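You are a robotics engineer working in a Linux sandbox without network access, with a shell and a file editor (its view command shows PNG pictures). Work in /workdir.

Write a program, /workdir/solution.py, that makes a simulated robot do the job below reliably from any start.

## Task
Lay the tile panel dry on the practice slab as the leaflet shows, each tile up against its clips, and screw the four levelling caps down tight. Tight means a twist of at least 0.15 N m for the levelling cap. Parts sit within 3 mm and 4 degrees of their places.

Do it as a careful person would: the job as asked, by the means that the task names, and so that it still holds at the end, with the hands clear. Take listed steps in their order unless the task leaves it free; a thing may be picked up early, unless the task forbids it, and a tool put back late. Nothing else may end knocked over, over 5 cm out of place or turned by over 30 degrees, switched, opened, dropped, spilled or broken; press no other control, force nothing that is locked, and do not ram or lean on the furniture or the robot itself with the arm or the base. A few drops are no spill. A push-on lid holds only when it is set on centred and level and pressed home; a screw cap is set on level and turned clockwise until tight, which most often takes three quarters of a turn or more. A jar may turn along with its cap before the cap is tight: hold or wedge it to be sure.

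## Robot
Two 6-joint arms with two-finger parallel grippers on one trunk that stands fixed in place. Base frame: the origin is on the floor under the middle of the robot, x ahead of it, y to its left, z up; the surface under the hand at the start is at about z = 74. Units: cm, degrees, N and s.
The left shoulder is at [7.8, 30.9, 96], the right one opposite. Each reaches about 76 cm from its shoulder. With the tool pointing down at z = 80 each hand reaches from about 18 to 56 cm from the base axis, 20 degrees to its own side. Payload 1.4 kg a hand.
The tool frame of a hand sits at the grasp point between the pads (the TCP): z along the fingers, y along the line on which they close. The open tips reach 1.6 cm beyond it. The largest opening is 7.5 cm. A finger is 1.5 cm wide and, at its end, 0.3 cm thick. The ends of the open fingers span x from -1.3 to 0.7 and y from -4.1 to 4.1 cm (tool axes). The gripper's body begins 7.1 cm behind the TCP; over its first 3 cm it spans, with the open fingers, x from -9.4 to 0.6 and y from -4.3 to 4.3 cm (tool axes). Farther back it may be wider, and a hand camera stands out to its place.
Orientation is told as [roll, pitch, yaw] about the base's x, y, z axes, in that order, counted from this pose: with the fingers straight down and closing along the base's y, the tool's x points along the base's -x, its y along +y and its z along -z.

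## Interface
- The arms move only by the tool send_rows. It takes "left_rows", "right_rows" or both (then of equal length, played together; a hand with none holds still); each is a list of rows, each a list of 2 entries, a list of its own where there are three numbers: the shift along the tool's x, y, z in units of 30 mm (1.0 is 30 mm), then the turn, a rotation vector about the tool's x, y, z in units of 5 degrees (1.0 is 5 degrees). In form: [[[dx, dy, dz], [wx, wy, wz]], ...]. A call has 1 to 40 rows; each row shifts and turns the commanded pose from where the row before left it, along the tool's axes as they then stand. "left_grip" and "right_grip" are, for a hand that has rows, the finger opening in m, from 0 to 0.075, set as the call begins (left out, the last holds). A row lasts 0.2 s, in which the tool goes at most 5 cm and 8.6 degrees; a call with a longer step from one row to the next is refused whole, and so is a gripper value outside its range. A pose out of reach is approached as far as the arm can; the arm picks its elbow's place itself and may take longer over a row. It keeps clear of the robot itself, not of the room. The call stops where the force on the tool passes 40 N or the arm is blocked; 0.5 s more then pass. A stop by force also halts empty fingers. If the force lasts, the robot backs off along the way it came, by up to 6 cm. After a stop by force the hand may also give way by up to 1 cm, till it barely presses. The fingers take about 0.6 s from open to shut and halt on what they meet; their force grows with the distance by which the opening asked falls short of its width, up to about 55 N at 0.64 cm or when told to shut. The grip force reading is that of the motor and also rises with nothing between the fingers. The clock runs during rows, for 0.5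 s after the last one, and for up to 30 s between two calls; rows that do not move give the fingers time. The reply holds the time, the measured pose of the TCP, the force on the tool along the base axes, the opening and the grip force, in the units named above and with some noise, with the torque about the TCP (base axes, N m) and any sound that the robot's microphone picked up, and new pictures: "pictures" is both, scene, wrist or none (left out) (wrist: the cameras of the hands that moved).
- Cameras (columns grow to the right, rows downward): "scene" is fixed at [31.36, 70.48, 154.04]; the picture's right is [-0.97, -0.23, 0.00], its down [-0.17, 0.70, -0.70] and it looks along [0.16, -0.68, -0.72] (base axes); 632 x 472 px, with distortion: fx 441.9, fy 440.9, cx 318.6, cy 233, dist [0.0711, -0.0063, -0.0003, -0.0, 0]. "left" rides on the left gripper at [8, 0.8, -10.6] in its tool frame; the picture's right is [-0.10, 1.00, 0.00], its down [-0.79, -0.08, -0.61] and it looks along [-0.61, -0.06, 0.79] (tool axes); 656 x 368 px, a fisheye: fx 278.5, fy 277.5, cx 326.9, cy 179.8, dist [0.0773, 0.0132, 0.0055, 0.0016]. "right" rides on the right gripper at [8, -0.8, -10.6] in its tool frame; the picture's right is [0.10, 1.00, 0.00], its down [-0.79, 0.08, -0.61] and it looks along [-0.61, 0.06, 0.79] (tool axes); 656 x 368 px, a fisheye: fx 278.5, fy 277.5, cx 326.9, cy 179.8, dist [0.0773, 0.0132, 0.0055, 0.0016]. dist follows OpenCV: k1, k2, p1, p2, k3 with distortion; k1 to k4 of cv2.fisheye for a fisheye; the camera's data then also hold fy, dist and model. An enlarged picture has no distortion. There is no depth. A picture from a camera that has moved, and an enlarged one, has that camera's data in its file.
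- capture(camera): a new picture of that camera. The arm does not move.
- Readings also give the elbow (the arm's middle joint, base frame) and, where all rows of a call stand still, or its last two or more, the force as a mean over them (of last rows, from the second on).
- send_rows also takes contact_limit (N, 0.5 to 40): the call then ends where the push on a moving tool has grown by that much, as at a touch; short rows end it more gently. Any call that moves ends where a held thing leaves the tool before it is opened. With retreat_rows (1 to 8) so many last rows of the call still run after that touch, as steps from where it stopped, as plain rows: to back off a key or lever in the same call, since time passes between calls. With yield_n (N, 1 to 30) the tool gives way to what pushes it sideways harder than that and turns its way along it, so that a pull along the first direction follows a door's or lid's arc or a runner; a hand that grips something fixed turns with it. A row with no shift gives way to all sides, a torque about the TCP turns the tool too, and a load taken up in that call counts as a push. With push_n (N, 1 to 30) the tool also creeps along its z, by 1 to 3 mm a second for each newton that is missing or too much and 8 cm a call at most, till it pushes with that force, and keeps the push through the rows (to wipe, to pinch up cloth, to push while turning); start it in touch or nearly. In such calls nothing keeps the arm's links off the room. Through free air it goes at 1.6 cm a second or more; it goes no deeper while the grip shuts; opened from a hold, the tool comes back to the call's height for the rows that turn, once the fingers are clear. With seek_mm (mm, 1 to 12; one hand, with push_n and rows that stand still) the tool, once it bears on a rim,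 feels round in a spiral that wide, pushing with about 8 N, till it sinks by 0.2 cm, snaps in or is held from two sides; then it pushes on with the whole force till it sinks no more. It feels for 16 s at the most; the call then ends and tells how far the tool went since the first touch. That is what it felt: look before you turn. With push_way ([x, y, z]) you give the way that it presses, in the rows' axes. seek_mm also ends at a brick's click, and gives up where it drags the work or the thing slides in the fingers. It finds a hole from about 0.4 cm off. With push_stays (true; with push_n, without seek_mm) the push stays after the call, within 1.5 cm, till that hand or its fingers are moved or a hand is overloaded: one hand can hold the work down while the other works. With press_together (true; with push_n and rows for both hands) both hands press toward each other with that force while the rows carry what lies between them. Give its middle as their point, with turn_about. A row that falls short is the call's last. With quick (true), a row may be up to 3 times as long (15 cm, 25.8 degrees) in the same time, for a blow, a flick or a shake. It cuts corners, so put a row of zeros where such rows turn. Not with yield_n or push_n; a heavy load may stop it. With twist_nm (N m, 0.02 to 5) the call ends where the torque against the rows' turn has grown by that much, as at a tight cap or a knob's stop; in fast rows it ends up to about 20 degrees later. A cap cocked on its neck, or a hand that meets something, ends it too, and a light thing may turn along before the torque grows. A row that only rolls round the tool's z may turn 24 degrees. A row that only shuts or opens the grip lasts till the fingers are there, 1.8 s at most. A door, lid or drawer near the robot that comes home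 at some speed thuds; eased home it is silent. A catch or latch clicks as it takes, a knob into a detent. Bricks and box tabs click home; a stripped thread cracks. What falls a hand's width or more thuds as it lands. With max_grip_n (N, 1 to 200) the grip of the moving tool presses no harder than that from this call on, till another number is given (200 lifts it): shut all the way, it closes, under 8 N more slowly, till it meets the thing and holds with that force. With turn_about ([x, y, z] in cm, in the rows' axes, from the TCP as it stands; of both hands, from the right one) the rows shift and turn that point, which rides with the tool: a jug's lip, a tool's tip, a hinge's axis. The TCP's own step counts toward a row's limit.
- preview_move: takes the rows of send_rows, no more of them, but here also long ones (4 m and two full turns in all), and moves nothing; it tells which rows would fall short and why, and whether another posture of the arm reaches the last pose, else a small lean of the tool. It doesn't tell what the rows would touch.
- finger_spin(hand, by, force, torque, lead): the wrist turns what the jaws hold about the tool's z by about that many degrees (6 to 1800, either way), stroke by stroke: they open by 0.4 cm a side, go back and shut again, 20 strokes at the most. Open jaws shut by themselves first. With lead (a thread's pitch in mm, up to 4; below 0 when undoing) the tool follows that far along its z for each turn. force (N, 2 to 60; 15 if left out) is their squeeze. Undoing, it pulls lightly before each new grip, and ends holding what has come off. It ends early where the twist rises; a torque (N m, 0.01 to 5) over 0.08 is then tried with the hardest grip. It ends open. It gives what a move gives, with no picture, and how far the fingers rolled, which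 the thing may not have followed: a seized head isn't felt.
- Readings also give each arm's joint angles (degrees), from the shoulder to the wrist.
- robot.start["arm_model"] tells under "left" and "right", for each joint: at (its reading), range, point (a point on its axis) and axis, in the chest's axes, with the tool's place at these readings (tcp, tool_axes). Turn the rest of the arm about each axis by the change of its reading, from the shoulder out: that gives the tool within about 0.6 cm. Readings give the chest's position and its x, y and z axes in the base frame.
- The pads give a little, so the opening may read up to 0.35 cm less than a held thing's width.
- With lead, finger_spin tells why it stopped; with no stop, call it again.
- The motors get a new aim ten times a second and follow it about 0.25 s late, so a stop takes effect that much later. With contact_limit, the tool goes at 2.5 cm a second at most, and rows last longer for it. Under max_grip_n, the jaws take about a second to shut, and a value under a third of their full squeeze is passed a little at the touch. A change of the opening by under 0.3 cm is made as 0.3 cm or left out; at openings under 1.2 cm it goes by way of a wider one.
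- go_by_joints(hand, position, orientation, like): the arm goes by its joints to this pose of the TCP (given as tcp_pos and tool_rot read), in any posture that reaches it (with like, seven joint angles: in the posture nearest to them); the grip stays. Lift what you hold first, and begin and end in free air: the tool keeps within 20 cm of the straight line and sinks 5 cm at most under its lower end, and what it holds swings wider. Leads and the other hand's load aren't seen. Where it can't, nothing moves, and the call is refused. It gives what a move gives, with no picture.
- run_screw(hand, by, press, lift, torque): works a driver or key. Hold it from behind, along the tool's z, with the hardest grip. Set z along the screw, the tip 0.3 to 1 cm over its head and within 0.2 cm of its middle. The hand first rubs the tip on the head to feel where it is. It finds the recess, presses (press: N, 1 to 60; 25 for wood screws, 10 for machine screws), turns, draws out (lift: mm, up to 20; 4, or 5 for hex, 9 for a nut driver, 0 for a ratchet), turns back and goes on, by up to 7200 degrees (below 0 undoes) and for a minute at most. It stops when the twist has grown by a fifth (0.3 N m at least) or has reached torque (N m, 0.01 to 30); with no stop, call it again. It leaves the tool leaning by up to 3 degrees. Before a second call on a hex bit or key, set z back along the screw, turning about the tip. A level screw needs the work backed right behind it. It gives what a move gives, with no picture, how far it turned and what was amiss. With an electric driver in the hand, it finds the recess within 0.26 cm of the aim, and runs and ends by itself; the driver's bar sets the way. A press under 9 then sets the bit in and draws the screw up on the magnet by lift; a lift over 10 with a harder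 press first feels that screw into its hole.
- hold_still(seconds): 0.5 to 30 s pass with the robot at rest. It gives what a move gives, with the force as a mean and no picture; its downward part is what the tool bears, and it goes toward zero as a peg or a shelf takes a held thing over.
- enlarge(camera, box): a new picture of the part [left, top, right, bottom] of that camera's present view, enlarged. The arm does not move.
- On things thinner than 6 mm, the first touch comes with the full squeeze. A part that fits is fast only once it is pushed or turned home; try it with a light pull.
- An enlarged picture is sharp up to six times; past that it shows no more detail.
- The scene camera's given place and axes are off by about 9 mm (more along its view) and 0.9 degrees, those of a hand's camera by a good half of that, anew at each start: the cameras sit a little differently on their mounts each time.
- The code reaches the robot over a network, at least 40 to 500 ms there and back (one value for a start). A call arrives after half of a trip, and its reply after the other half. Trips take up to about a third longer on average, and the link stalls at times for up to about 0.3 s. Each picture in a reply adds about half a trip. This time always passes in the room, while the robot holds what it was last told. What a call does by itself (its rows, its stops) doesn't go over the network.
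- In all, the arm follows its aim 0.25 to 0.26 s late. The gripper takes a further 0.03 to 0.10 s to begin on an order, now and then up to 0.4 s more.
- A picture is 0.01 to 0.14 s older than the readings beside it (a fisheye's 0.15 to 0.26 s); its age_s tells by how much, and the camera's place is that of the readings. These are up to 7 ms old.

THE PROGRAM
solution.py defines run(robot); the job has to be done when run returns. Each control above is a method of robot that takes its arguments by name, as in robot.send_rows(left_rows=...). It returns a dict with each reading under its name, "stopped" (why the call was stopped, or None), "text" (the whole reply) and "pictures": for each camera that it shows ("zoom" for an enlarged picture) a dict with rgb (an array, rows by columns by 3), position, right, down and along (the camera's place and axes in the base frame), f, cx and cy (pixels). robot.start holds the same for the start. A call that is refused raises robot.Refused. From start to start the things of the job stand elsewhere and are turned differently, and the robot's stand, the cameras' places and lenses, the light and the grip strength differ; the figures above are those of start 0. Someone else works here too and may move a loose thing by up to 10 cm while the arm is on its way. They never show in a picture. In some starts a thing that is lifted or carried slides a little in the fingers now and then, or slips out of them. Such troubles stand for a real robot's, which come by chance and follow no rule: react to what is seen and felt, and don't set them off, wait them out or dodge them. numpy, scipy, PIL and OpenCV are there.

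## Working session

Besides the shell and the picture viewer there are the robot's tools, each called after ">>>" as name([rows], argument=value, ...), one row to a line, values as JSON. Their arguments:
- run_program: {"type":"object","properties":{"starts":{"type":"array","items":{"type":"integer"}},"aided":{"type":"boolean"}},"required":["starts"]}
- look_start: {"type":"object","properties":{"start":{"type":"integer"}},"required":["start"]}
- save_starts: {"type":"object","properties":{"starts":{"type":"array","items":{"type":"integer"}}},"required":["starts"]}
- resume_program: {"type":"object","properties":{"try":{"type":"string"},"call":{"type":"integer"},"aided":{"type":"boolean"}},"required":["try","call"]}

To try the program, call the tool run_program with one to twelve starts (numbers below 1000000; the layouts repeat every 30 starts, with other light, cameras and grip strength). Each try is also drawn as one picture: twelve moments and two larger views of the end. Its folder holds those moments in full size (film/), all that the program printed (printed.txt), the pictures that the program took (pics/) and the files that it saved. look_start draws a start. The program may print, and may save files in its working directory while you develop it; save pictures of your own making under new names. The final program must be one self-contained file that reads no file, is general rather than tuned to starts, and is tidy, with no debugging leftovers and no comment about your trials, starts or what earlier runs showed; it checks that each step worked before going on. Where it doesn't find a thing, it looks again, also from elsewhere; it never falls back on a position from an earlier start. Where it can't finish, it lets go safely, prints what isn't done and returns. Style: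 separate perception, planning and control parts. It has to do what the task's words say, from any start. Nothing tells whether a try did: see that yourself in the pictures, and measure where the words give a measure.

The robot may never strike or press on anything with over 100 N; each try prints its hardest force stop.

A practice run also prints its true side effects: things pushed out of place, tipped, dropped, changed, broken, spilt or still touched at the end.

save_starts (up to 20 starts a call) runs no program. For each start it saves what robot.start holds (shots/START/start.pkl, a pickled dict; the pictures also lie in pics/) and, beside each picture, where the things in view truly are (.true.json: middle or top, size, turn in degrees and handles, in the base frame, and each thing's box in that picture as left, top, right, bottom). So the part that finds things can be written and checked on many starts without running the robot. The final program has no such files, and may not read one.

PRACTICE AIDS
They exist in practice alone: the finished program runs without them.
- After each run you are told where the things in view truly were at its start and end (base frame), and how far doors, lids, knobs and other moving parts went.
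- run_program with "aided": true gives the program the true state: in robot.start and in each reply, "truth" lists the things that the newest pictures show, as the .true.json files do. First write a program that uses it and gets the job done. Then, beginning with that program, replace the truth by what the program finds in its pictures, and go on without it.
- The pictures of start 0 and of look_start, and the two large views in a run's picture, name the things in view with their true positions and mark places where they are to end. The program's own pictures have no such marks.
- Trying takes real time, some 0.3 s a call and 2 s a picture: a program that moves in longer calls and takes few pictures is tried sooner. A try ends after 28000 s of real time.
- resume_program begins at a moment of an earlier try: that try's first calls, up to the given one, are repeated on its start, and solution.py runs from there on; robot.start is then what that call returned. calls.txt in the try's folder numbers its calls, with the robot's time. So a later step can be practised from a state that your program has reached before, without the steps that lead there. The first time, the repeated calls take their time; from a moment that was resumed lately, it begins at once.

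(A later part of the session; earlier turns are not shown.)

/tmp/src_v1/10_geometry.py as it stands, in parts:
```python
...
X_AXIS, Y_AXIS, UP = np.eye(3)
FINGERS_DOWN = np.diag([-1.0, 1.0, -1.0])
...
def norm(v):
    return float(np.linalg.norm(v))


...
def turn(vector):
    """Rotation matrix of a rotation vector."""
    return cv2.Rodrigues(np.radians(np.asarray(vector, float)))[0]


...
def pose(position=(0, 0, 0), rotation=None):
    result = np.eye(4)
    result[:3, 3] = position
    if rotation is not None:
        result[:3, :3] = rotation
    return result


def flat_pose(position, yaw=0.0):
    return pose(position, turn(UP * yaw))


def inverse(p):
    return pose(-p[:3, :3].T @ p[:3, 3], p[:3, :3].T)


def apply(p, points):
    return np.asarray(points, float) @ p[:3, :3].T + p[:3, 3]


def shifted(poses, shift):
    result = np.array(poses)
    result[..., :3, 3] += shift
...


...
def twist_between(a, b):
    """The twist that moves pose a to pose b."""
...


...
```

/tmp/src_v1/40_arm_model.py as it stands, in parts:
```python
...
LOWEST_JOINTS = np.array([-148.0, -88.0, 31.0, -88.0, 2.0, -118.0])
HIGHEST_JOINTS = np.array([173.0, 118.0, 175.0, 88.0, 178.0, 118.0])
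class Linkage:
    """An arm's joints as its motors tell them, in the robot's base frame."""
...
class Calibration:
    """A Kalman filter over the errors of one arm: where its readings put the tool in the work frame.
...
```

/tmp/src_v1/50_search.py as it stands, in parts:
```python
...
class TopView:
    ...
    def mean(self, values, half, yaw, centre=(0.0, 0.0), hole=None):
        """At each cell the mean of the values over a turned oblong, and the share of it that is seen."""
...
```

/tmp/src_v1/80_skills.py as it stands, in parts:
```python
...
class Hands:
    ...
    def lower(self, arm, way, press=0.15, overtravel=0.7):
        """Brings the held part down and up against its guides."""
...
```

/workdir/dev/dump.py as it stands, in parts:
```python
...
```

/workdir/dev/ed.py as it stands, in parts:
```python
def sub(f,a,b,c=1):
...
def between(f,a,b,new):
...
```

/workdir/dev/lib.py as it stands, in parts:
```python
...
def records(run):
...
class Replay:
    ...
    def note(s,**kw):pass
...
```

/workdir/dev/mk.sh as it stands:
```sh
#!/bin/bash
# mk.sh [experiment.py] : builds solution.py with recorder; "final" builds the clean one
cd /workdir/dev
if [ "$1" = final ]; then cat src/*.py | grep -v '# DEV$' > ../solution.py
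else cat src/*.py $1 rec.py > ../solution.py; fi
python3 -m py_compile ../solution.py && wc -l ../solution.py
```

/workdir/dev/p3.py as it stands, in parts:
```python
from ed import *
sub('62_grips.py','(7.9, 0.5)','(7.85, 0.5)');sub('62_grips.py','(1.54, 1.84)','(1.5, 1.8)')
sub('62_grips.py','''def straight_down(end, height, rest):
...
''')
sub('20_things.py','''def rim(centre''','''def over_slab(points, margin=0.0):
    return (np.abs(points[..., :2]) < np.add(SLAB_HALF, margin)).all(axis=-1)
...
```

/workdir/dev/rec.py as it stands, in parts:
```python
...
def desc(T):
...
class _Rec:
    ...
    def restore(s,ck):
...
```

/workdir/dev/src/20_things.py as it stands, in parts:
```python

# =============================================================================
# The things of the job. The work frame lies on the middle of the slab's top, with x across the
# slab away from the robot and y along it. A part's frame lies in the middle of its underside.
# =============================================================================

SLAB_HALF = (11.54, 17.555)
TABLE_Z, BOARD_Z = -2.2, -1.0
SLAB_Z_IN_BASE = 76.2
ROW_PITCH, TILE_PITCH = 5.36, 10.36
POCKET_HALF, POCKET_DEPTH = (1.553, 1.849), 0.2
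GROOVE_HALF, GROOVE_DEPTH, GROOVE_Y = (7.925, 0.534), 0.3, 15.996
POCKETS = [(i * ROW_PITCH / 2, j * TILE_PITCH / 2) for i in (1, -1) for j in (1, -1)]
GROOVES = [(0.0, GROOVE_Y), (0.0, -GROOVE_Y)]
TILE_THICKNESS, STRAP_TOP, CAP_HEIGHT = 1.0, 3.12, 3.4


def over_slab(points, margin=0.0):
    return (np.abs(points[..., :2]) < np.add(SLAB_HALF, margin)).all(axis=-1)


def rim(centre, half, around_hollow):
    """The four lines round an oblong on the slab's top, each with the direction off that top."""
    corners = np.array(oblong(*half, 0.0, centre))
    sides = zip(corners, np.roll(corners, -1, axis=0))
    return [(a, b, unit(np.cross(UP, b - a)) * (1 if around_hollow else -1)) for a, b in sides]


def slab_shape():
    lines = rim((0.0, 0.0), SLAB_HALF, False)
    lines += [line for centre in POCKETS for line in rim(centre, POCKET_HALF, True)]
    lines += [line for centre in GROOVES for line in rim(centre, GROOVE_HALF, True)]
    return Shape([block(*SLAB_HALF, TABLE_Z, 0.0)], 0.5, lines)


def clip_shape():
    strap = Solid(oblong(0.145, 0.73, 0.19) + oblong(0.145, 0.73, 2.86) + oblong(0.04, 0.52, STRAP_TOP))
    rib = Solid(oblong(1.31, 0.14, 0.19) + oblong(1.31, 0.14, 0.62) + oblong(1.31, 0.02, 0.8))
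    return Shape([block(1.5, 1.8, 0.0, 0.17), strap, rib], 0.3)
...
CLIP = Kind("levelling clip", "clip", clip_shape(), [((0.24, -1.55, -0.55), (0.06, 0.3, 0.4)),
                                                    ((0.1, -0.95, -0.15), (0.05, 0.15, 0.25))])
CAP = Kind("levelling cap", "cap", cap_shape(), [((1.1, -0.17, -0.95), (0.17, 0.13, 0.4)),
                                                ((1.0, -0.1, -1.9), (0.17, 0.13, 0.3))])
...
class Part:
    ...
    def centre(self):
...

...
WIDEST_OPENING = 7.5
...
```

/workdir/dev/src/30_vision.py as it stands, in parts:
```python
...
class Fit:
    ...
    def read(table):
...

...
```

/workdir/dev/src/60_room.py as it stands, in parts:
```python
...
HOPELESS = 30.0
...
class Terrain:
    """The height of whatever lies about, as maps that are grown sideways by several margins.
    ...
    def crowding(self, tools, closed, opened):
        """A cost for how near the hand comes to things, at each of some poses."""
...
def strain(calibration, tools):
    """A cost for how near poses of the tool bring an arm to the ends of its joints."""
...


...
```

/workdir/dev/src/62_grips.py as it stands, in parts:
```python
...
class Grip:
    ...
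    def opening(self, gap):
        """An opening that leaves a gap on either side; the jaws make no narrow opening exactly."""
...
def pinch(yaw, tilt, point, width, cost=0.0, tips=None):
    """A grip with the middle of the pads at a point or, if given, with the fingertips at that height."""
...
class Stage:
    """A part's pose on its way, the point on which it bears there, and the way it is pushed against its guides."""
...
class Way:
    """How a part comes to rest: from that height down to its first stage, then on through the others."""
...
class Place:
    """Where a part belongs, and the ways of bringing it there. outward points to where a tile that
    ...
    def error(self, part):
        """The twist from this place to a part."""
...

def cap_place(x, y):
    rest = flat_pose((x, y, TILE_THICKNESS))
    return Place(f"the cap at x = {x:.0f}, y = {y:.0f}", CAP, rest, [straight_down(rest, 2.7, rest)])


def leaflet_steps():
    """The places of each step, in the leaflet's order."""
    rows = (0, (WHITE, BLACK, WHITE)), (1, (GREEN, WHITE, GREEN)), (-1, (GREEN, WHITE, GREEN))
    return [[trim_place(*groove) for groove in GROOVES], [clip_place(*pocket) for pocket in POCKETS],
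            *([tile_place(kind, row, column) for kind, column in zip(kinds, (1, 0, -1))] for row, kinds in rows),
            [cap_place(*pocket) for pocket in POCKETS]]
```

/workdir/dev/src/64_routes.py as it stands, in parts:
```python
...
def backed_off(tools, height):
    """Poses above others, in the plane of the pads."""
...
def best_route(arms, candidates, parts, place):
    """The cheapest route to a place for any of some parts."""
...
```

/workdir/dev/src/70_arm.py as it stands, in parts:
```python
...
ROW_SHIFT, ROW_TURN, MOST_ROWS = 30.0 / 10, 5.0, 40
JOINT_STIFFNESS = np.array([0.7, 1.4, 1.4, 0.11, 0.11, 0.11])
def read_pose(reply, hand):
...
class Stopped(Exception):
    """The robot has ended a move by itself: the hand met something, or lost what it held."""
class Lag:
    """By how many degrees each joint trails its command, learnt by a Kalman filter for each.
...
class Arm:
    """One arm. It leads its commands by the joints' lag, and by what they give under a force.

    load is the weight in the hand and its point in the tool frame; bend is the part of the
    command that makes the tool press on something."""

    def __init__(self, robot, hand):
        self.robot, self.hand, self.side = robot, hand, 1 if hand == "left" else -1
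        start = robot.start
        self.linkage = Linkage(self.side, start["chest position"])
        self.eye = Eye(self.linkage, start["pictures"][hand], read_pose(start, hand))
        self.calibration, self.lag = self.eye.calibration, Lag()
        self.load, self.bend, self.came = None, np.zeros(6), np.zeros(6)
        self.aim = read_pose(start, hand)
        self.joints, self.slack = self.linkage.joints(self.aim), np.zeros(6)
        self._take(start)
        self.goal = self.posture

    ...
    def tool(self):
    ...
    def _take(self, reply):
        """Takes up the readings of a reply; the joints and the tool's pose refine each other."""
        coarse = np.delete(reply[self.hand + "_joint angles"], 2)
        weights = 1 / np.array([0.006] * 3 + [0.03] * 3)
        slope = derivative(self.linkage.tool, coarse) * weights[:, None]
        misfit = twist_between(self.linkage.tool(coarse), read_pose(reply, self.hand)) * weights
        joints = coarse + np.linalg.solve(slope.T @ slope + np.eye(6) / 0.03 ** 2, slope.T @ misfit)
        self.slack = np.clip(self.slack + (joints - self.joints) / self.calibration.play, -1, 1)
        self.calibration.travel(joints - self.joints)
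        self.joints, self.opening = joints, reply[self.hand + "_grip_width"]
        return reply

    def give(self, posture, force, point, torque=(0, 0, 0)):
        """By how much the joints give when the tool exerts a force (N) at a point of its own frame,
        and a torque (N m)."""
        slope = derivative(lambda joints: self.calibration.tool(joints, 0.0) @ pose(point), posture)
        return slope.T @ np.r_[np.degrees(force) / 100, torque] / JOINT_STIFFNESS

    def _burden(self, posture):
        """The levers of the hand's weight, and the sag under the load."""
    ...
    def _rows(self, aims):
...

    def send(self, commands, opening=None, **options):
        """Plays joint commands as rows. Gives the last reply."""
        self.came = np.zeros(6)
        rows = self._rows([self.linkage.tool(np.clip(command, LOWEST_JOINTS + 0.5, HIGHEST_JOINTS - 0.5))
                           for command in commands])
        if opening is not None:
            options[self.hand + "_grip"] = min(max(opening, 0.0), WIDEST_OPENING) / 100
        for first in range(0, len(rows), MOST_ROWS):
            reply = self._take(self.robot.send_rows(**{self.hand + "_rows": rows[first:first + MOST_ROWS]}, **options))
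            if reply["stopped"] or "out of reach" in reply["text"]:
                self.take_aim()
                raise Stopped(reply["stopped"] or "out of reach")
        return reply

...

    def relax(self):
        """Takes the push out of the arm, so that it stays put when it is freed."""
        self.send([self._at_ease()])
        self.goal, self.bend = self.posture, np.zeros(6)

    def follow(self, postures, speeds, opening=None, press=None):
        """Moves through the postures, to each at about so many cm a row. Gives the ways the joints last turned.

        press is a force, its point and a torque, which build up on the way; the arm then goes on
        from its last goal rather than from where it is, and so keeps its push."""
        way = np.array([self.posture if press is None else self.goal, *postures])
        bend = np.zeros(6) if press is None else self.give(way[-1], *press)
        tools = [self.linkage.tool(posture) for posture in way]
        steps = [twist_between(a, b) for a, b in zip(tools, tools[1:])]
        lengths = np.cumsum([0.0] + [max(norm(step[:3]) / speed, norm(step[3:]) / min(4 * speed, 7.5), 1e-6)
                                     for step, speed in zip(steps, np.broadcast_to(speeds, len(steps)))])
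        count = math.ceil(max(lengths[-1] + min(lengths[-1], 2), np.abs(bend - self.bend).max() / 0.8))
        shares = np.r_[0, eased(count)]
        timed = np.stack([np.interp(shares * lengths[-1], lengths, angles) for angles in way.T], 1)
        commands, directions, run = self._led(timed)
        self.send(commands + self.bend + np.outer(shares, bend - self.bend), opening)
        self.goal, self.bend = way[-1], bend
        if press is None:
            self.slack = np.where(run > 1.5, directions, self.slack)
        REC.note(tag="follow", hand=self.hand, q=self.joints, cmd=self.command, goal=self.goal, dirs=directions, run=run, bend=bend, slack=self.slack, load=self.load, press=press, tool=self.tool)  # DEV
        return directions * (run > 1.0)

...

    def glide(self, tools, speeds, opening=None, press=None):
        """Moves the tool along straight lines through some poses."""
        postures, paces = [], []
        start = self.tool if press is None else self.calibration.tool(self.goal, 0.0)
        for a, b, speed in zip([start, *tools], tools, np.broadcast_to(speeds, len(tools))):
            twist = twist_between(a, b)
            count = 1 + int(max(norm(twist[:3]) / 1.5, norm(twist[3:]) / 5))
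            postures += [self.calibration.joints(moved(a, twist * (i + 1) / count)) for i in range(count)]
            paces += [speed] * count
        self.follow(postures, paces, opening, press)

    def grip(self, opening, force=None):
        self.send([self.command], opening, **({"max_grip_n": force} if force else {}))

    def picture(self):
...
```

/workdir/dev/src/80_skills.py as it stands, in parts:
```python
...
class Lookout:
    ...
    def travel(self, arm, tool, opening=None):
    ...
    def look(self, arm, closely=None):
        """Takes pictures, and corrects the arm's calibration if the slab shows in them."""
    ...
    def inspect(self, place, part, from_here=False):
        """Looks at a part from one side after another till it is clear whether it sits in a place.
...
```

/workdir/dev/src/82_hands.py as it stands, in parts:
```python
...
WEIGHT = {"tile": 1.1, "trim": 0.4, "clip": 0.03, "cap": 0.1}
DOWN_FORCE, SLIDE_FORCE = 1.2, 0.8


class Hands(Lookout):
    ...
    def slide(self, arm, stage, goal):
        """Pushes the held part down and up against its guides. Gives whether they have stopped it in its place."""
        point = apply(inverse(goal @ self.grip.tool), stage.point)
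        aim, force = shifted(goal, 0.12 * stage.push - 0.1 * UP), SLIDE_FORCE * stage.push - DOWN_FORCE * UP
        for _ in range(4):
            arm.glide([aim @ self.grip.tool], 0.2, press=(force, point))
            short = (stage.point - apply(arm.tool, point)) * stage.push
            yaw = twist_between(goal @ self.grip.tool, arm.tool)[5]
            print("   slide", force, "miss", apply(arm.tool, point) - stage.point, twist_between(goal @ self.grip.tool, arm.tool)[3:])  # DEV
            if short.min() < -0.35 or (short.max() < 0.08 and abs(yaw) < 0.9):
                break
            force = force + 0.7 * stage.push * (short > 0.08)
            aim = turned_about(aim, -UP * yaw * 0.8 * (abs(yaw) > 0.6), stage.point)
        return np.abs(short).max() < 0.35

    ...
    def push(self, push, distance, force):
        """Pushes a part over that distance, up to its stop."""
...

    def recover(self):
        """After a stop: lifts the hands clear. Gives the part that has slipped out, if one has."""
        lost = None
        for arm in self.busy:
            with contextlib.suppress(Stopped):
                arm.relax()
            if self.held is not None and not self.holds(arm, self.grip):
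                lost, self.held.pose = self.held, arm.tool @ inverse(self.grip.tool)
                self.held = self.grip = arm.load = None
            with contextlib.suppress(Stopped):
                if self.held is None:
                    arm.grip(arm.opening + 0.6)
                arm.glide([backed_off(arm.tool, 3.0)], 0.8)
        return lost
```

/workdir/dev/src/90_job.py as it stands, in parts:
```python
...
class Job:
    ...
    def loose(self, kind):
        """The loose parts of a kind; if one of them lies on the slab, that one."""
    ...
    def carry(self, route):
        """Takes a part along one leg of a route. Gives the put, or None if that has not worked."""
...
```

```bash
cd /workdir/dev && cat > an3.py <<'E'
exec(open('/workdir/dev/lib.py').read())
R=[e for e in records('013_start24') if e[0] in('send_rows','go_by_joints')]
T0=read_pose(R[0][2],'left')
def step(T,row,mode):
    s,w=np.array(row[0]),np.array(row[1])
    if mode.startswith('r'):s,w=s.round(int(mode[1])),w.round(int(mode[1]))
    s,w=s*3,w*5
    if mode=='mid':s=turn(w/2)@s
    if mode=='after':s=turn(w)@s
    if mode=='dead':s=s*(norm(s)>0.03);w=w*(norm(w)>0.05)
    return T@pose(s,turn(w))
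modes=['me','r2','r3','mid','dead'];T={m:T0.copy() for m in modes};k=0;prev=None
for e in R:
    if e[0]!='send_rows' or 'left_rows' not in e[1]:continue
    for m in modes:
        for row in e[1]['left_rows']:T[m]=step(T[m],row,m)
    if prev is not None and abs(prev.get('left_grip',0)-.036)<1e-6:
        k+=1
        if k%3==1:print(e[2]['_n'],'read',twist_between(T['me'],read_pose(e[2],'left')),*[f'{m} {twist_between(T["me"],T[m])[:3]}' for m in modes[1:]])
    prev=e[1]
e=[e for e in R if e[2]['_n']==28][0];print(np.array(e[1]['left_rows']).reshape(-1,6));print(e[2]['text'][:200])
E
python3 an3.py
```

```text
28 read [-21.08 -42.95   0.42  -5.95   2.83   0.56] r2 [-0.    0.05  0.06] r3 [ 0.02 -0.01  0.  ] mid [-0.43  0.01  0.43] dead [-0.01  0.02 -0.02]
52 read [-21.19 -42.93   0.47  -5.95   2.72   0.54] r2 [-0.25 -0.05  0.14] r3 [ 0.04 -0.01  0.  ] mid [-0.88  0.31  0.55] dead [0.06 0.18 0.05]
76 read [-21.33 -42.88   0.39  -6.02   2.91   0.61] r2 [-0.48 -0.06  0.24] r3 [ 0.05  0.   -0.02] mid [-1.32  0.62  0.68] dead [0.13 0.34 0.12]
100 read [-21.48 -42.86   0.54  -5.87   2.68   0.71] r2 [-0.67 -0.07  0.34] r3 [ 0.05  0.   -0.  ] mid [-1.75  0.95  0.81] dead [0.18 0.48 0.18]
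124 read [-21.51 -42.91   0.51  -6.02   2.8    0.51] r2 [-0.85 -0.12  0.5 ] r3 [0.04 0.01 0.02] mid [-2.18  1.28  0.95] dead [0.19 0.58 0.24]
148 read [-21.73 -43.02   0.51  -5.77   2.59   0.55] r2 [-1.06 -0.14  0.57] r3 [0.04 0.03 0.05] mid [-2.61  1.63  1.09] dead [0.12 0.64 0.29]
208 read [-21.3  -43.05   1.64  -6.28   2.53   0.58] r2 [-1.2  -0.13  1.04] r3 [0.05 0.03 0.09] mid [-9.07  4.24  2.13] dead [-0.13  0.71  0.28]
232 read [-21.33 -42.95   1.57  -6.19   2.54   0.5 ] r2 [-1.39  0.01  1.27] r3 [0.05 0.02 0.09] mid [-9.96  5.17  2.56] dead [-0.32  0.82  0.33]
256 read [-21.33 -42.91   1.47  -6.27   2.63   0.57] r2 [-1.74  0.08  1.44] r3 [0.04 0.03 0.09] mid [-10.73   6.04   2.92] dead [-0.54  0.91  0.38]
280 read [-21.39 -42.77   1.38  -6.18   2.44   0.22] r2 [-2.01  0.26  1.63] r3 [0.03 0.04 0.1 ] mid [-11.49   6.9    3.28] dead [-0.76  1.    0.43]
304 read [-21.25 -42.84   1.25  -6.37   2.44   0.39] r2 [-2.36  0.48  1.81] r3 [0.02 0.04 0.09] mid [-12.25   7.76   3.63] dead [-0.98  1.1   0.47]
328 read [-21.39 -42.71   1.23  -6.19   2.73   0.52] r2 [-2.56  0.73  2.07] r3 [0.02 0.04 0.08] mid [-13.04   8.68   4.  ] dead [-1.19  1.19  0.52]
[[-0.29  0.01 -0.24 -0.31 -0.    0.12]
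 [-0.01 -0.   -0.   -0.22  0.   -0.38]
 [-0.03 -0.01 -0.01 -0.44 -0.03 -0.78]
 [-0.03 -0.01 -0.01 -0.66 -0.02 -1.16]
 [-0.02 -0.01 -0.01 -0.68 -0.01 -1.16]
 [-0.   -0.01 -0.01 -0.67  0.03 -1.15]
 [-0.01 -0.01 -0.01 -0.67  0.01 -1.16]
 [-0.01 -0.01 -0.01 -0.67 -0.01 -1.16]
 [ 0.   -0.01 -0.   -0.66  0.03 -1.15]
 [ 0.   -0.01 -0.   -0.66  0.02 -1.16]
 [ 0.46 -0.01  0.5  -0.7   0.63 -1.13]
 [ 0.01 -0.01  0.   -0.67  0.04 -1.15]
 [ 0.01 -0.01  0.   -0.67  0.02 -1.15]
 [ 0.01 -0.    0.   -0.45  0.01 -0.76]
 [-0.   -0.    0.   -0.22 -0.01 -0.38]]
time: 1231.0
left_tcp_pos: [47.27, 8.21, 82.58]
left_tool_rot: [-2.5, -33.3, -1.2]
left_contact_force: [-6.7, 5.0, 1.3]
left_moment: [-0.06, -0.02, -0.08]
left_grip_width: 3.57
left_grasp_force: 0.1
l
```

```bash
cd /workdir/dev && cat > an4.py <<'E'
exec(open('/workdir/dev/lib.py').read())
for run in sys.argv[1:]:
  R=records(run)
  for hand in('left','right'):
    L=Linkage(1 if hand=='left' else -1,R[0][2]['chest position']);rows=[];q=None
    for e in R:
        if e[0]=='note' and e[1].get('hand')==hand:
            n=e[1]
            if n['tag']=='follow':q=n['q']
            if n['tag']=='lag' and n['came'].any():
                lead=Lag().lead(n['came'],*n['burden']);m=(n['trail']-lead)*(n['came']!=0)
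                rows.append(np.r_[e[2],twist_between(L.tool(q+m),L.tool(q))])
    rows=np.array(rows);print(run,hand,len(rows))
    for c in np.array_split(rows,max(1,len(rows)//9)):print('  ',int(c[0,0]),np.median(c[:,1:],0),c[:,1:4].std(0))
E
python3 an4.py 012_start24 012_start0
```

```text
012_start24 left 35
   3 [ 0.02 -0.15  0.01 -0.04 -0.08 -0.03] [0.04 0.06 0.07]
   145 [-0.03 -0.1   0.   -0.03 -0.27 -0.09] [0.16 0.09 0.11]
   487 [-0.12 -0.06 -0.16 -0.14 -0.16 -0.28] [0.08 0.07 0.12]
012_start24 right 41
   24 [-0.04  0.02 -0.01  0.12  0.21 -0.07] [0.09 0.08 0.09]
   64 [ 0.11 -0.02  0.13 -0.1  -0.33 -0.16] [0.15 0.06 0.11]
   221 [ 0.03  0.11  0.19 -0.13  0.19 -0.03] [0.09 0.1  0.08]
   290 [ 0.04  0.19  0.22  0.1  -0.06 -0.03] [0.18 0.08 0.1 ]
012_start0 left 38
   3 [-0.01 -0.13  0.01 -0.06 -0.    0.04] [0.1 0.1 0.1]
   72 [-0.04 -0.02  0.    0.08 -0.19  0.03] [0.17 0.08 0.2 ]
   167 [-0.11  0.08 -0.32  0.15 -0.    0.04] [0.18 0.06 0.33]
   248 [ 0.13 -0.01  0.   -0.01 -0.35  0.  ] [0.13 0.03 0.01]
012_start0 right 11
   24 [ 0.06  0.03  0.01 -0.   -0.   -0.01] [0.15 0.11 0.06]
```

```bash
cd /workdir/runs/013_start24 && ls -l --time-style=full-iso . | awk '{print $7, $9}'; stat -c '%w | %z %n' rec.pkl printed.txt pics/000_left.png $(ls pics/*.png | sed -n '5p;20p;40p;60p;80p;100p') | cut -c12-19,50-57,73-; ls pics/*.png | wc -l; sed -n '1,3p;640,660p' calls.txt; cd ../012_start24;  stat -c '%w | %z %n' rec.pkl $(ls pics/*.png | sed -n '5p;40p;80p;120p;160p;200p;240p') | cut -c12-19,50-57,73-
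```

```text
 
00:00:00.000000000 calls.txt
23:32:38.715528519 film
00:00:00.000000000 film.png
23:28:53.918163199 pics
23:29:25.391522542 printed.txt
23:29:25.391522542 rec.pkl
22:22:43.691587917 solution.py
22:56:4623:29:250 rec.pkl
22:22:4423:29:250 printed.txt
23:26:2023:26:200 pics/1024_left.png
22:56:5822:56:580 pics/685_left.png
23:02:5323:02:530 pics/757_left.png
23:10:2623:10:260 pics/839_left.png
23:14:3523:14:350 pics/892_left.png
23:21:3023:21:300 pics/974_left.png
107
1 3.4 s send_rows
2 7.1 s send_rows
3 8.2 s send_rows
640 1213.9 s send_rows
641 1215.0 s send_rows
642 1215.5 s enlarge
643 1217.3 s send_rows
644 1220.1 s send_rows
645 1223.0 s send_rows
646 1224.0 s send_rows
647 1224.5 s enlarge
648 1225.9 s send_rows
649 1227.1 s send_rows
650 1231.0 s send_rows
651 1233.4 s send_rows
652 1236.3 s send_rows
653 1239.2 s send_rows
654 1240.2 s send_rows
655 1240.7 s enlarge
656 1242.1 s send_rows
657 1243.4 s send_rows
658 1247.2 s send_rows
659 1249.0 s send_rows
660 1251.8 s send_rows
21:34:4622:16:470 rec.pkl
21:35:0521:35:050 pics/006_left.png
21:41:3021:41:300 pics/133_right.png
21:47:3921:47:390 pics/247_right.png
21:52:4821:52:480 pics/337_zoom.png
21:58:5821:58:580 pics/443_zoom.png
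22:06:1622:06:160 pics/548_zoom.png
22:14:1122:14:110 pics/654_right.pngstat: cannot statx 'pics/000_left.png': No such file or directory
```

```bash
cd /workdir/dev && cat ed.py && python3 - <<'E'
from ed import *
import os
os.chdir('/workdir/dev')
A='70_arm.py'
sub(A,'''        self.load, self.bend, self.came = None, np.zeros(6), np.zeros(6)
''','''        self.load, self.bend, self.came, self.reckoned = None, np.zeros(6), np.zeros(6), 0
''')
sub(A,'''    command that makes the tool press on something."""''','''    command that makes the tool press on something. The command is reckoned from the rows sent,
    and drifts; reckoned counts the calls since it was last set outright."""''')
sub(A,'''        self.joints, self.opening = joints, reply[self.hand + "_grip_width"]
''','''        self.joints, self.opening = joints, reply[self.hand + "_grip_width"]
        self.force, self.moment = np.array(reply[self.hand + "_contact_force"]), np.array(reply[self.hand + "_moment"])
''')
between(A,'    def send(self','    def relax(self','''    def send(self, commands, opening=None, squeeze=None, **options):
        """Plays joint commands as rows. Gives the last reply."""
        self.came, self.reckoned = np.zeros(6), self.reckoned + 1
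        rows = self._rows([self.linkage.tool(np.clip(command, LOWEST_JOINTS + 0.5, HIGHEST_JOINTS - 0.5))
                           for command in commands])
        if opening is not None:
            options[self.hand + "_grip"] = min(max(opening, 0.0), WIDEST_OPENING) / 100
        if squeeze is not None:
            options["max_grip_n"] = squeeze
        for first in range(0, len(rows), MOST_ROWS):
            reply = self._take(self.robot.send_rows(**{self.hand + "_rows": rows[first:first + MOST_ROWS]}, **options))
            if reply["stopped"] or "out of reach" in reply["text"]:
                self.take_aim()
                raise Stopped(reply["stopped"] or "out of reach")
        return reply

    def _at_ease(self):
        """The command with which the arm stays where it is and presses on nothing."""
        return self.joints + self.lag.lead(np.zeros(6), *self._burden(self.joints))

    def set_command(self, joints):
        """Sets the command outright, to joint angles near the present ones. Gives whether the robot took it."""
        aim = self.linkage.tool(joints)
        angles = Rotation.from_matrix(aim[:3, :3] @ FINGERS_DOWN).as_euler("xyz", degrees=True)
        before = self.tool  # DEV
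        try:
            self._take(self.robot.go_by_joints(hand=self.hand, position=aim[:3, 3].tolist(), orientation=angles.tolist(),
                                               like=np.insert(self.joints, 2, 0.0).tolist()))
        except self.robot.Refused:
            print("   refused")  # DEV
            return False
        REC.note(tag="sync", hand=self.hand, calls=self.reckoned, jump=twist_between(before, self.tool))  # DEV
        self.aim, self.reckoned = aim, 0
        return True

    def take_aim(self):
        """Sets the command anew where the arm stands, after the robot has changed it by itself."""
        joints = np.clip(self._at_ease(), LOWEST_JOINTS + 3, HIGHEST_JOINTS - 3)
        if not any(self.set_command(joints + lift * np.array([0, -1, 0.5, 0, 0, 0])) for lift in (0.0, 0.5, 1.5, 3.0)):
            self.aim, self.reckoned = self.linkage.tool(self.joints), math.inf
        self.goal, self.bend = self.posture, np.zeros(6)

    def cancel_drift(self, calls):
        if self.reckoned >= calls:
            self.set_command(self.command)

''')
sub(A,'''    def follow(self, postures, speeds, opening=None, press=None):
        """Moves through the postures, to each at about so many cm a row. Gives the ways the joints last turned.

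        press is a force, its point and a torque, which build up on the way; the arm then goes on
        from its last goal rather than from where it is, and so keeps its push."""''','''    def follow(self, postures, speeds, opening=None, press=None, squeeze=None):
        """Moves through the postures, to each at about so many cm a row. Gives the ways the joints last turned.

        press is a force and its point; it builds up on the way, and the arm then goes on from its
        last goal rather than from where it is, and so keeps its push. With a squeeze, the jaws get
        to their opening before the arm sets out."""''')
sub(A,'''        self.send(commands + self.bend + np.outer(shares, bend - self.bend), opening)
''','''        commands += self.bend + np.outer(shares, bend - self.bend)
        self.send(commands if squeeze is None else [self.command, *commands], opening, squeeze)
''')
sub(A,'''    def glide(self, tools, speeds, opening=None, press=None):''','''    def glide(self, tools, speeds, opening=None, press=None, squeeze=None):''')
sub(A,'''        self.follow(postures, paces, opening, press)

    def grip(self, opening, force=None):
        self.send([self.command], opening, **({"max_grip_n": force} if force else {}))
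''','''        self.follow(postures, paces, opening, press, squeeze)

    def grip(self, opening, squeeze=None):
        self.send([self.command], opening, squeeze)

    def twist(self, point, readings=1):
        """The torque (N m) that the motors feel against a clockwise turn about an upright axis, friction included."""
        torques = []
        for i in range(readings):
            if i:
                self.send([self.command])
            torques.append(self.moment[2] + np.cross((self.tool[:3, 3] - point) / 100, self.force)[2])
        return float(np.mean(torques))
''')
sub(A,'''    def give(self, posture, force, point, torque=(0, 0, 0)):
        """By how much the joints give when the tool exerts a force (N) at a point of its own frame,
        and a torque (N m)."""''','''    def give(self, posture, force, point):
        """By how much the joints give when the tool exerts a force (N) at a point of its own frame."""''')
sub(A,"slope.T @ np.r_[np.degrees(force) / 100, torque] / JOINT_STIFFNESS","slope[:3].T @ np.degrees(force) / 100 / JOINT_STIFFNESS")
sub('20_things.py',"TILE_THICKNESS, STRAP_TOP, CAP_HEIGHT = 1.0, 3.12, 3.4\n","TILE_THICKNESS, STRAP_TOP, CAP_HEIGHT = 1.0, 3.12, 3.4\nTHREAD_LENGTH, THREAD_PITCH = 1.25, 0.3\n")
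between('62_grips.py','def cap_place','def leaflet_steps','''def cap_place(x, y):
    """A cap is set on its thread and given a first turn."""
    rest = flat_pose((x, y, TILE_THICKNESS))
    top = rest[:3, 3] + UP * THREAD_LENGTH
    stages = [Stage(flat_pose(top, yaw), top, np.zeros(3)) for yaw in (0, -50)]
    return Place(f"the cap at x = {x:.0f}, y = {y:.0f}", CAP, rest, [Way(stages, 1.5, stages[-1].pose)])


''')
sub('62_grips.py',"            [cap_place(*pocket) for pocket in POCKETS]]","            *([cap_place(*pocket) for pocket in POCKETS if pocket[0] * row > 0] for row in (1, -1))]")
open('src/66_pushes.py','a').write('''

# =============================================================================
# Planning: turning a cap, stroke by stroke
# =============================================================================

STROKE_STEP, LONGEST_STROKE = 10, 180


@dataclass
class Stroke:
    """tools: the tool's poses along a clockwise turn, for a cap that is right down."""
    arm: object
    tools: np.ndarray
    opening: float
    cost: float

    @property
    def angle(self):
        return STROKE_STEP * (len(self.tools) - 1)


def plan_stroke(arms, terrain, foot):
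    """The stroke round an upright axis that is longest without straining the arm or crowding the hand."""
    turns, strokes = np.array([flat_pose(foot, yaw) for yaw in range(200, -201, -STROKE_STEP)]), []
    for arm, tilt, gap in itertools.product(arms, (0, 10, 17, 24, 31, 38, 46, 52), (0.55, 0.35)):
        grip = pinch(0, tilt, (0, 0, 2.4), 2.6)
        tools = turns @ grip.tool
        costs = np.maximum(*(strain(arm.calibration, shifted(tools, UP * height)) for height in (0.0, THREAD_LENGTH + 3)))
        costs += terrain.crowding(tools, grip.width, grip.opening(gap)) + tilt / 100 + 0.55 - gap
        for count in range(3, LONGEST_STROKE // STROKE_STEP + 2):
            worst = np.lib.stride_tricks.sliding_window_view(costs, count).max(axis=1)
            first = worst.argmin()
            strokes.append(Stroke(arm, tools[first:first + count], grip.opening(gap), worst[first] + 16 / (count - 1)))
    best = min(strokes, key=lambda stroke: stroke.cost)
    return best if best.cost < HOPELESS else None
''')
E
cat > t30.py <<'E'
exec(open('/workdir/dev/lib.py').read())
class A:
    def __init__(s,side,xy):
        s.hand='left' if side>0 else 'right';s.calibration=Calibration(Linkage(side,(0,0,96)),np.eye(4));s.calibration.base=pose((-xy[0],-xy[1],-76.2))
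steps=leaflet_steps()
for xy in [(55,-2),(55,9),(55,4),(55,-6),(50,-12),(45,4),(50,0),(45,-1),(47,-12)]:
    arms=[A(1,xy),A(-1,xy)];parts=[Part(p.kind,p.pose) for st in steps[:-2] for p in st];o=[]
    for p in steps[-2]+steps[-1]:
        own=[q for q in parts if not(q.kind is CLIP and norm(q.pose[:2,3]-p.pose[:2,3])<1)]
        t=time.time();s=plan_stroke(arms,Terrain(own),p.pose[:3,3]);parts.append(Part(CAP,p.pose))
        o.append(s and f'{s.arm.hand[0]} {s.angle} t{np.degrees(np.arcsin(-s.tools[0][2,0])):.0f} o{s.opening:.1f} c{s.cost:.1f}')
    print(xy,o,round(time.time()-t,2))
E
python3 t30.py
```

```text
def sub(f,a,b,c=1):
    f='/workdir/dev/src/'+f;s=open(f).read();assert a in s,(f,a);open(f,'w').write(s.replace(a,b,c))
def between(f,a,b,new):
    f='/workdir/dev/src/'+f;s=open(f).read();i=s.index(a);j=s.index(b,i+1) if b else len(s);open(f,'w').write(s[:i]+new+s[j:])
(55, -2) ['l 110 t52 o3.7 c2.0', 'r 130 t52 o3.7 c1.9', 'l 140 t38 o3.7 c1.6', 'r 150 t31 o3.7 c1.4'] 0.06
(55, 9) ['l 130 t38 o3.7 c1.6', 'l 110 t46 o3.7 c2.0', 'l 180 t10 o3.7 c1.0', 'l 140 t38 o3.7 c1.6'] 0.07
(55, 4) ['l 120 t46 o3.7 c1.8', 'r 100 t46 o3.7 c2.1', 'l 150 t24 o3.7 c1.3', 'r 130 t46 o3.7 c1.7'] 0.07
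(55, -6) ['l 100 t52 o3.7 c2.1', 'r 120 t38 o3.7 c1.7', 'r 130 t46 o3.7 c1.7', 'r 180 t10 o3.7 c1.1'] 0.07
(50, -12) ['r 130 t24 o3.7 c1.5', 'r 180 t10 o3.7 c1.0', 'r 180 t10 o3.7 c1.0', 'r 180 t-0 o3.7 c0.9'] 0.07
(45, 4) ['l 180 t10 o3.7 c1.0', 'r 150 t24 o3.7 c1.3', 'l 180 t-0 o3.7 c0.9', 'l 180 t10 o3.7 c1.0'] 0.07
(50, 0) ['l 140 t38 o3.7 c1.5', 'r 140 t38 o3.7 c1.5', 'l 180 t10 o3.7 c1.0', 'r 180 t10 o3.7 c1.0'] 0.07
(45, -1) ['l 180 t10 o3.7 c1.0', 'r 180 t10 o3.7 c1.0', 'l 180 t-0 o3.7 c0.9', 'r 180 t-0 o3.7 c0.9'] 0.07
(47, -12) ['r 180 t10 o3.7 c1.0', 'r 180 t-0 o3.7 c0.9', 'r 180 t-0 o3.7 c0.9', 'r 180 t-0 o3.7 c0.9'] 0.07
```

```bash
cd /workdir/dev && python3 - <<'E'
from ed import *
H='82_hands.py'
sub(H,'''    def recover(self):''','''    def screw(self, stroke, foot, height):
        """Turns a cap down from that height. Gives whether it has got tight.

        The first stroke is made with open jaws, to learn the friction in the joints. The squeeze is
        light, so that the pads slip before the thread can strip, and grows only as far as needed."""
        arm, point = stroke.arm, apply(inverse(stroke.tools[0]), foot + UP * 2.4)
        drop, squeeze, idle, tight = THREAD_PITCH * stroke.angle / 360, LIGHT_SQUEEZE, [], False
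        self.travel(arm, backed_off(shifted(stroke.tools[0], UP * height), 3.0), stroke.opening)
        self.look(arm)
        arm.glide([shifted(stroke.tools[0], UP * height)], 0.7)
        while height > -0.5:
            heights = np.maximum(np.linspace(height, height - drop * bool(idle), len(stroke.tools)), 0.2)
            tools, height = shifted(stroke.tools, np.outer(heights, UP)), height - drop * bool(idle)
            arm.glide(tools[1:], 1.9, 0.0 if idle else stroke.opening, (-UP * SCREW_FORCE * bool(idle), point), squeeze)
            reading = arm.twist(foot, 1 if idle else 3)
            print(f"   #{REC.n} h {height:.2f} sq {squeeze:.0f} twist {reading:.2f}", twist_between(tools[-1], arm.tool), arm.force, arm.opening)  # DEV
            if not idle or reading - np.median(idle) < 0.08:
                idle.append(reading)
                squeeze *= 1.2 if height < -0.2 else 1.0
            else:
                twist = arm.twist(foot, 3) - np.median(idle)
                print(f"     firm {twist:.2f}", twist_between(tools[-1], arm.tool))  # DEV
                if tight := twist > TIGHT_TWIST:
                    break
                squeeze *= np.clip(1.15 * TIGHT_TWIST / max(twist, 0.01), 1.15, 1.5)
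            arm.glide(shifted(stroke.tools[-2::-1], UP * heights[-1]), 1.9, stroke.opening, squeeze=squeeze)
            arm.cancel_drift(6)
        arm.relax()
        arm.glide([backed_off(arm.tool, 1.5), backed_off(arm.tool, 5.0)], (0.5, 1.2), stroke.opening, squeeze=squeeze)
        arm.grip(WIDEST_OPENING)
        return tight

    def recover(self):''')
sub(H,"DOWN_FORCE, SLIDE_FORCE = 1.2, 0.8\n","DOWN_FORCE, SLIDE_FORCE, SCREW_FORCE = 1.2, 0.8, 1.0\nLIGHT_SQUEEZE, TIGHT_TWIST = 10.0, 0.24\n")
sub(H,"arm.glide([aim @ self.grip.tool], 0.2, press=(force, point))","arm.glide([aim @ self.grip.tool], 0.2 if stage.push.any() else 1.2, press=(force, point))")
sub(H,"if short.min() < -0.35 or (short.max() < 0.08 and abs(yaw) < 0.9):","if not stage.push.any() or short.min() < -0.35 or (short.max() < 0.08 and abs(yaw) < 0.9):")
E
cat > exp/e9.py <<'E'
import pickle,traceback
def last_ck(run):
    ck=None
    with open(f'/workdir/runs/{run}/rec.pkl','rb') as f:
        while True:
            try:e=pickle.load(f)
            except EOFError:return ck
            if e[0]=='note' and e[1].get('tag')=='ck':ck=e[1]
_take0=Arm._take
def _take1(self,reply):
    t=[l for l in reply.get('text','').split('\n') if any(w in l.lower() for w in('sound','heard','crack','click'))]
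    if t:print('SOUND',t)
    self.truth=reply.get('truth') or getattr(self,'truth',None);return _take0(self,reply)
Arm._take=_take1
def truth(arm):
    T=arm.truth['things'] if isinstance(arm.truth,dict) else arm.truth or []
    return [(t['centre'],t['yaw'],t['tilt']) for t in T if 'cap' in t['name']]
def run(robot):
    global TIGHT_TWIST
    ck=last_ck('012_start24');job=REC.restore(ck);hands=job.hands
    place=job.steps[-2][0];foot=place.pose[:3,3]
    for a in hands.arms:a.cancel_drift(0)
    part=min(job.loose(CAP),key=lambda p:norm(p.centre[:2]-(12,41)))
    for _ in range(2):
        put=job.carry(best_route(hands.arms,[part],job.scene.parts,place))
        if put and put.is_final:break
    hands.inspect(place,part,True);print(truth(hands.busy[0]))
    stroke=plan_stroke(hands.arms,Terrain([p for p in job.scene.parts if norm(p.centre[:2]-foot[:2])>1]),foot)
    print(stroke.arm.hand,stroke.angle,desc(stroke.tools[0]))
    print('tight',hands.screw(stroke,foot,place.error(part)[2]))
    part.pose=place.pose;hands.inspect(place,part,True);print(truth(hands.busy[0]))
    arm=stroke.arm;tools=shifted(stroke.tools[:5],UP*.2);point=apply(inverse(stroke.tools[0]),foot+UP*2.4)
    hands.travel(arm,backed_off(tools[0],3),stroke.opening);hands.look(arm);arm.glide([tools[0]],.7)
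    for sq in (0,6,10,14,20,28,40,55):
        arm.glide(tools[1:],1.9,0. if sq else stroke.opening,(-UP*1.0,point),sq or 10)
        o=[]
        for i in range(3):
            o.append((round(arm.twist(foot),2),round(twist_between(tools[-1],arm.tool)[5],1)))
            if i<2:arm.send([arm.command],**({'pictures':'wrist'} if i else {}))
        print('sq',sq,[(a,float(b)) for a,b in o],truth(arm))
        arm.glide(tools[-2::-1],1.9,stroke.opening,squeeze=sq or 10)
    arm.glide([backed_off(arm.tool,5)],1.0);arm.grip(7.5);hands.inspect(place,part,True);print(truth(arm))
E
./mk.sh exp/e9.py
```

```text
2526 ../solution.py
```

>>> resume_program(try="012_start24", call=622, aided=true)

```text
start 24: the program crashed; ended at 1385 s after 55 calls; force stops 0; side effects: none; picture: runs/014_start24/film.png
truly, at the start (base frame, cm): black brick tile middle [32.4, -28.8, 75.7], turned 0.0 degrees; white brick tile middle [34.3, 36.0, 75.7], turned 0.0 degrees; white brick tile middle [47.0, 44.0, 75.7], turned 2.0 degrees; white brick tile middle [26.7, -37.2, 75.7], turned -7.0 degrees; green brick tile middle [34.3, 44.0, 75.7], turned 0.0 degrees; green brick tile middle [34.3, 28.0, 75.7], turned 2.0 degrees; white brick tile middle [47.0, 28.0, 75.7], turned -2.0 degrees; green brick tile middle [47.0, 36.0, 75.7], turned 0.0 degrees; green brick tile middle [32.1, -20.8, 75.7], turned 4.0 degrees; levelling clip middle [45.0, -20.4, 76.8], turned 88.0 degrees; levelling clip middle [42.5, -25.5, 76.8], turned 2.0 degrees; levelling clip middle [45.3, -31.2, 76.8], turned -69.0 degrees; levelling clip middle [42.9, -37.1, 76.8], turned 2.0 degrees; edge trim middle [49.6, -28.2, 75.9], turned 2.0 degrees; edge trim middle [54.0, -34.9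, 75.9], turned 10.0 degrees; levelling cap middle [57.0, 45.0, 76.9], turned -90.0 degrees
truly, at the end (base frame, cm): black brick tile middle [45.0, 4.0, 76.7], turned 91.0 degrees; white brick tile middle [45.0, -6.3, 76.7], turned -90.0 degrees; white brick tile middle [50.5, 3.9, 76.7], turned -92.0 degrees; white brick tile middle [39.7, 4.0, 76.7], turned 90.0 degrees; green brick tile middle [50.5, 14.4, 76.7], turned -89.0 degrees; green brick tile middle [39.7, -6.3, 76.7], turned -90.0 degrees; white brick tile middle [44.9, 14.4, 76.7], turned -89.0 degrees; green brick tile middle [39.7, 14.3, 76.7], turned -90.0 degrees; green brick tile middle [50.3, -6.3, 76.7], turned 90.0 degrees; levelling clip middle [42.3, 9.2, 77.5], turned 90.0 degrees; levelling clip middle [47.7, 9.2, 77.5], turned 88.0 degrees; levelling clip middle [47.7, -1.1, 77.5], turned 89.0 degrees; levelling clip middle [42.4, -1.2, 77.5], turned 90.0 degrees; edge trim middle [45.1, -12.0, 76.5], turned -90.0 degrees; edge trim middle [45.1, 20.0, 76.5], turned 90.0 degrees; levelling cap middle [47.7, 9.2, 78.9], turned -106.0 degrees
 0.14 -0.01  1.11  0.86  0.52]
   #24 inspect None True 0.95 [-0.04  0.21  1.29 -0.02 -0.45 -4.84] sd [0.04 0.05 0.06 0.55 0.43 2.47] False
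[([47.7, 9.2, 80.0], -138.0, 0)]
left 180 [2.7 5.2 4.2] yaw80 t-0 r0
   #30 h 1.29 sq 10 twist 0.07 [ 0.15 -0.02  0.16 -0.11  0.02  0.07] [ 9.2 -5.1 -0.5] 3.88
   #33 h 1.14 sq 10 twist 0.09 [ 0.13 -0.19  0.08 -0.67 -0.08  1.04] [ 6.6 -3.6 -0.9] 2.62
   #35 h 0.99 sq 10 twist 0.09 [ 0.22  0.02  0.2  -0.34 -0.17  1.3 ] [ 8.  -3.7  0.2] 2.62
   #37 h 0.84 sq 10 twist 0.10 [ 0.15  0.01  0.23 -0.39  0.14  0.81] [ 9.3 -5.3 -0.2] 2.6
   #40 h 0.69 sq 10 twist 0.07 [ 0.18  0.    0.11 -0.47  0.18  0.99] [ 9.5 -4.9 -0.1] 2.58
   #42 h 0.54 sq 10 twist 0.04 [ 0.17  0.03  0.13 -0.32 -0.01  1.31] [ 8.9 -5.2  0.1] 2.58
   #44 h 0.39 sq 10 twist 0.04 [ 0.15 -0.    0.18 -0.55 -0.14  1.16] [ 8.9 -5.1 -0.3] 2.62
   #47 h 0.24 sq 10 twist 0.09 [ 0.16 -0.03  0.12 -0.49 -0.3   1.22] [ 7.9 -4.5 -0.6] 2.62
   #49 h 0.09 sq 10 twist 0.11 [0.2  0.37 0.06 0.   0.23 2.01] [ 8.1 -2.7  0. ] 2.62
   #51 h -0.06 sq 10 twist 0.05 [0.22 0.67 0.12 0.5  0.32 2.25] [ 9.5 -3.  -0.1] 2.64
Traceback (most recent call last):
  File "solution.py", line 2526, in run
    REC=_Rec(robot);_run(REC)
                    ~~~~^^^^^
  File "solution.py", line 2473, in run
    print('tight',hands.screw(stroke,foot,place.error(part)[2]))
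                  ~~~~~~~~~~~^^^^^^^^^^^^^^^^^^^^^^^^^^^^^^^^^^
  File "solution.py", line 2283, in screw
    arm.glide(tools[1:], 1.9, 0.0 if idle else stroke.opening, (-UP * SCREW_FORCE * bool(idle), point), squeeze)
    ~~~~~~~~~^^^^^^^^^^^^^^^^^^^^^^^^^^^^^^^^^^^^^^^^^^^^^^^^^^^^^^^^^^^^^^^^^^^^^^^^^^^^^^^^^^^^^^^^^^^^^^^^^^^
  File "solution.py", line 1954, in glide
    self.follow(postures, paces, opening, press, squeeze)
    ~~~~~~~~~~~^^^^^^^^^^^^^^^^^^^^^^^^^^^^^^^^^^^^^^^^^^
  File "solution.py", line 1915, in follow
    self.send(commands if squeeze is None else [self.command, *commands], opening, squeeze)
    ~~~~~~~~~^^^^^^^^^^^^^^^^^^^^^^^^^^^^^^^^^^^^^^^^^^^^^^^^^^^^^^^^^^^^^^^^^^^^^^^^^^^^^^
  File "solution.py", line 1860, in send
    raise Stopped(reply["stopped"] or "out of reach")
<run_path>.Stopped: stopped in row 25 (left hand): the held thing left the tool; the commanded pose is now the measured one
```

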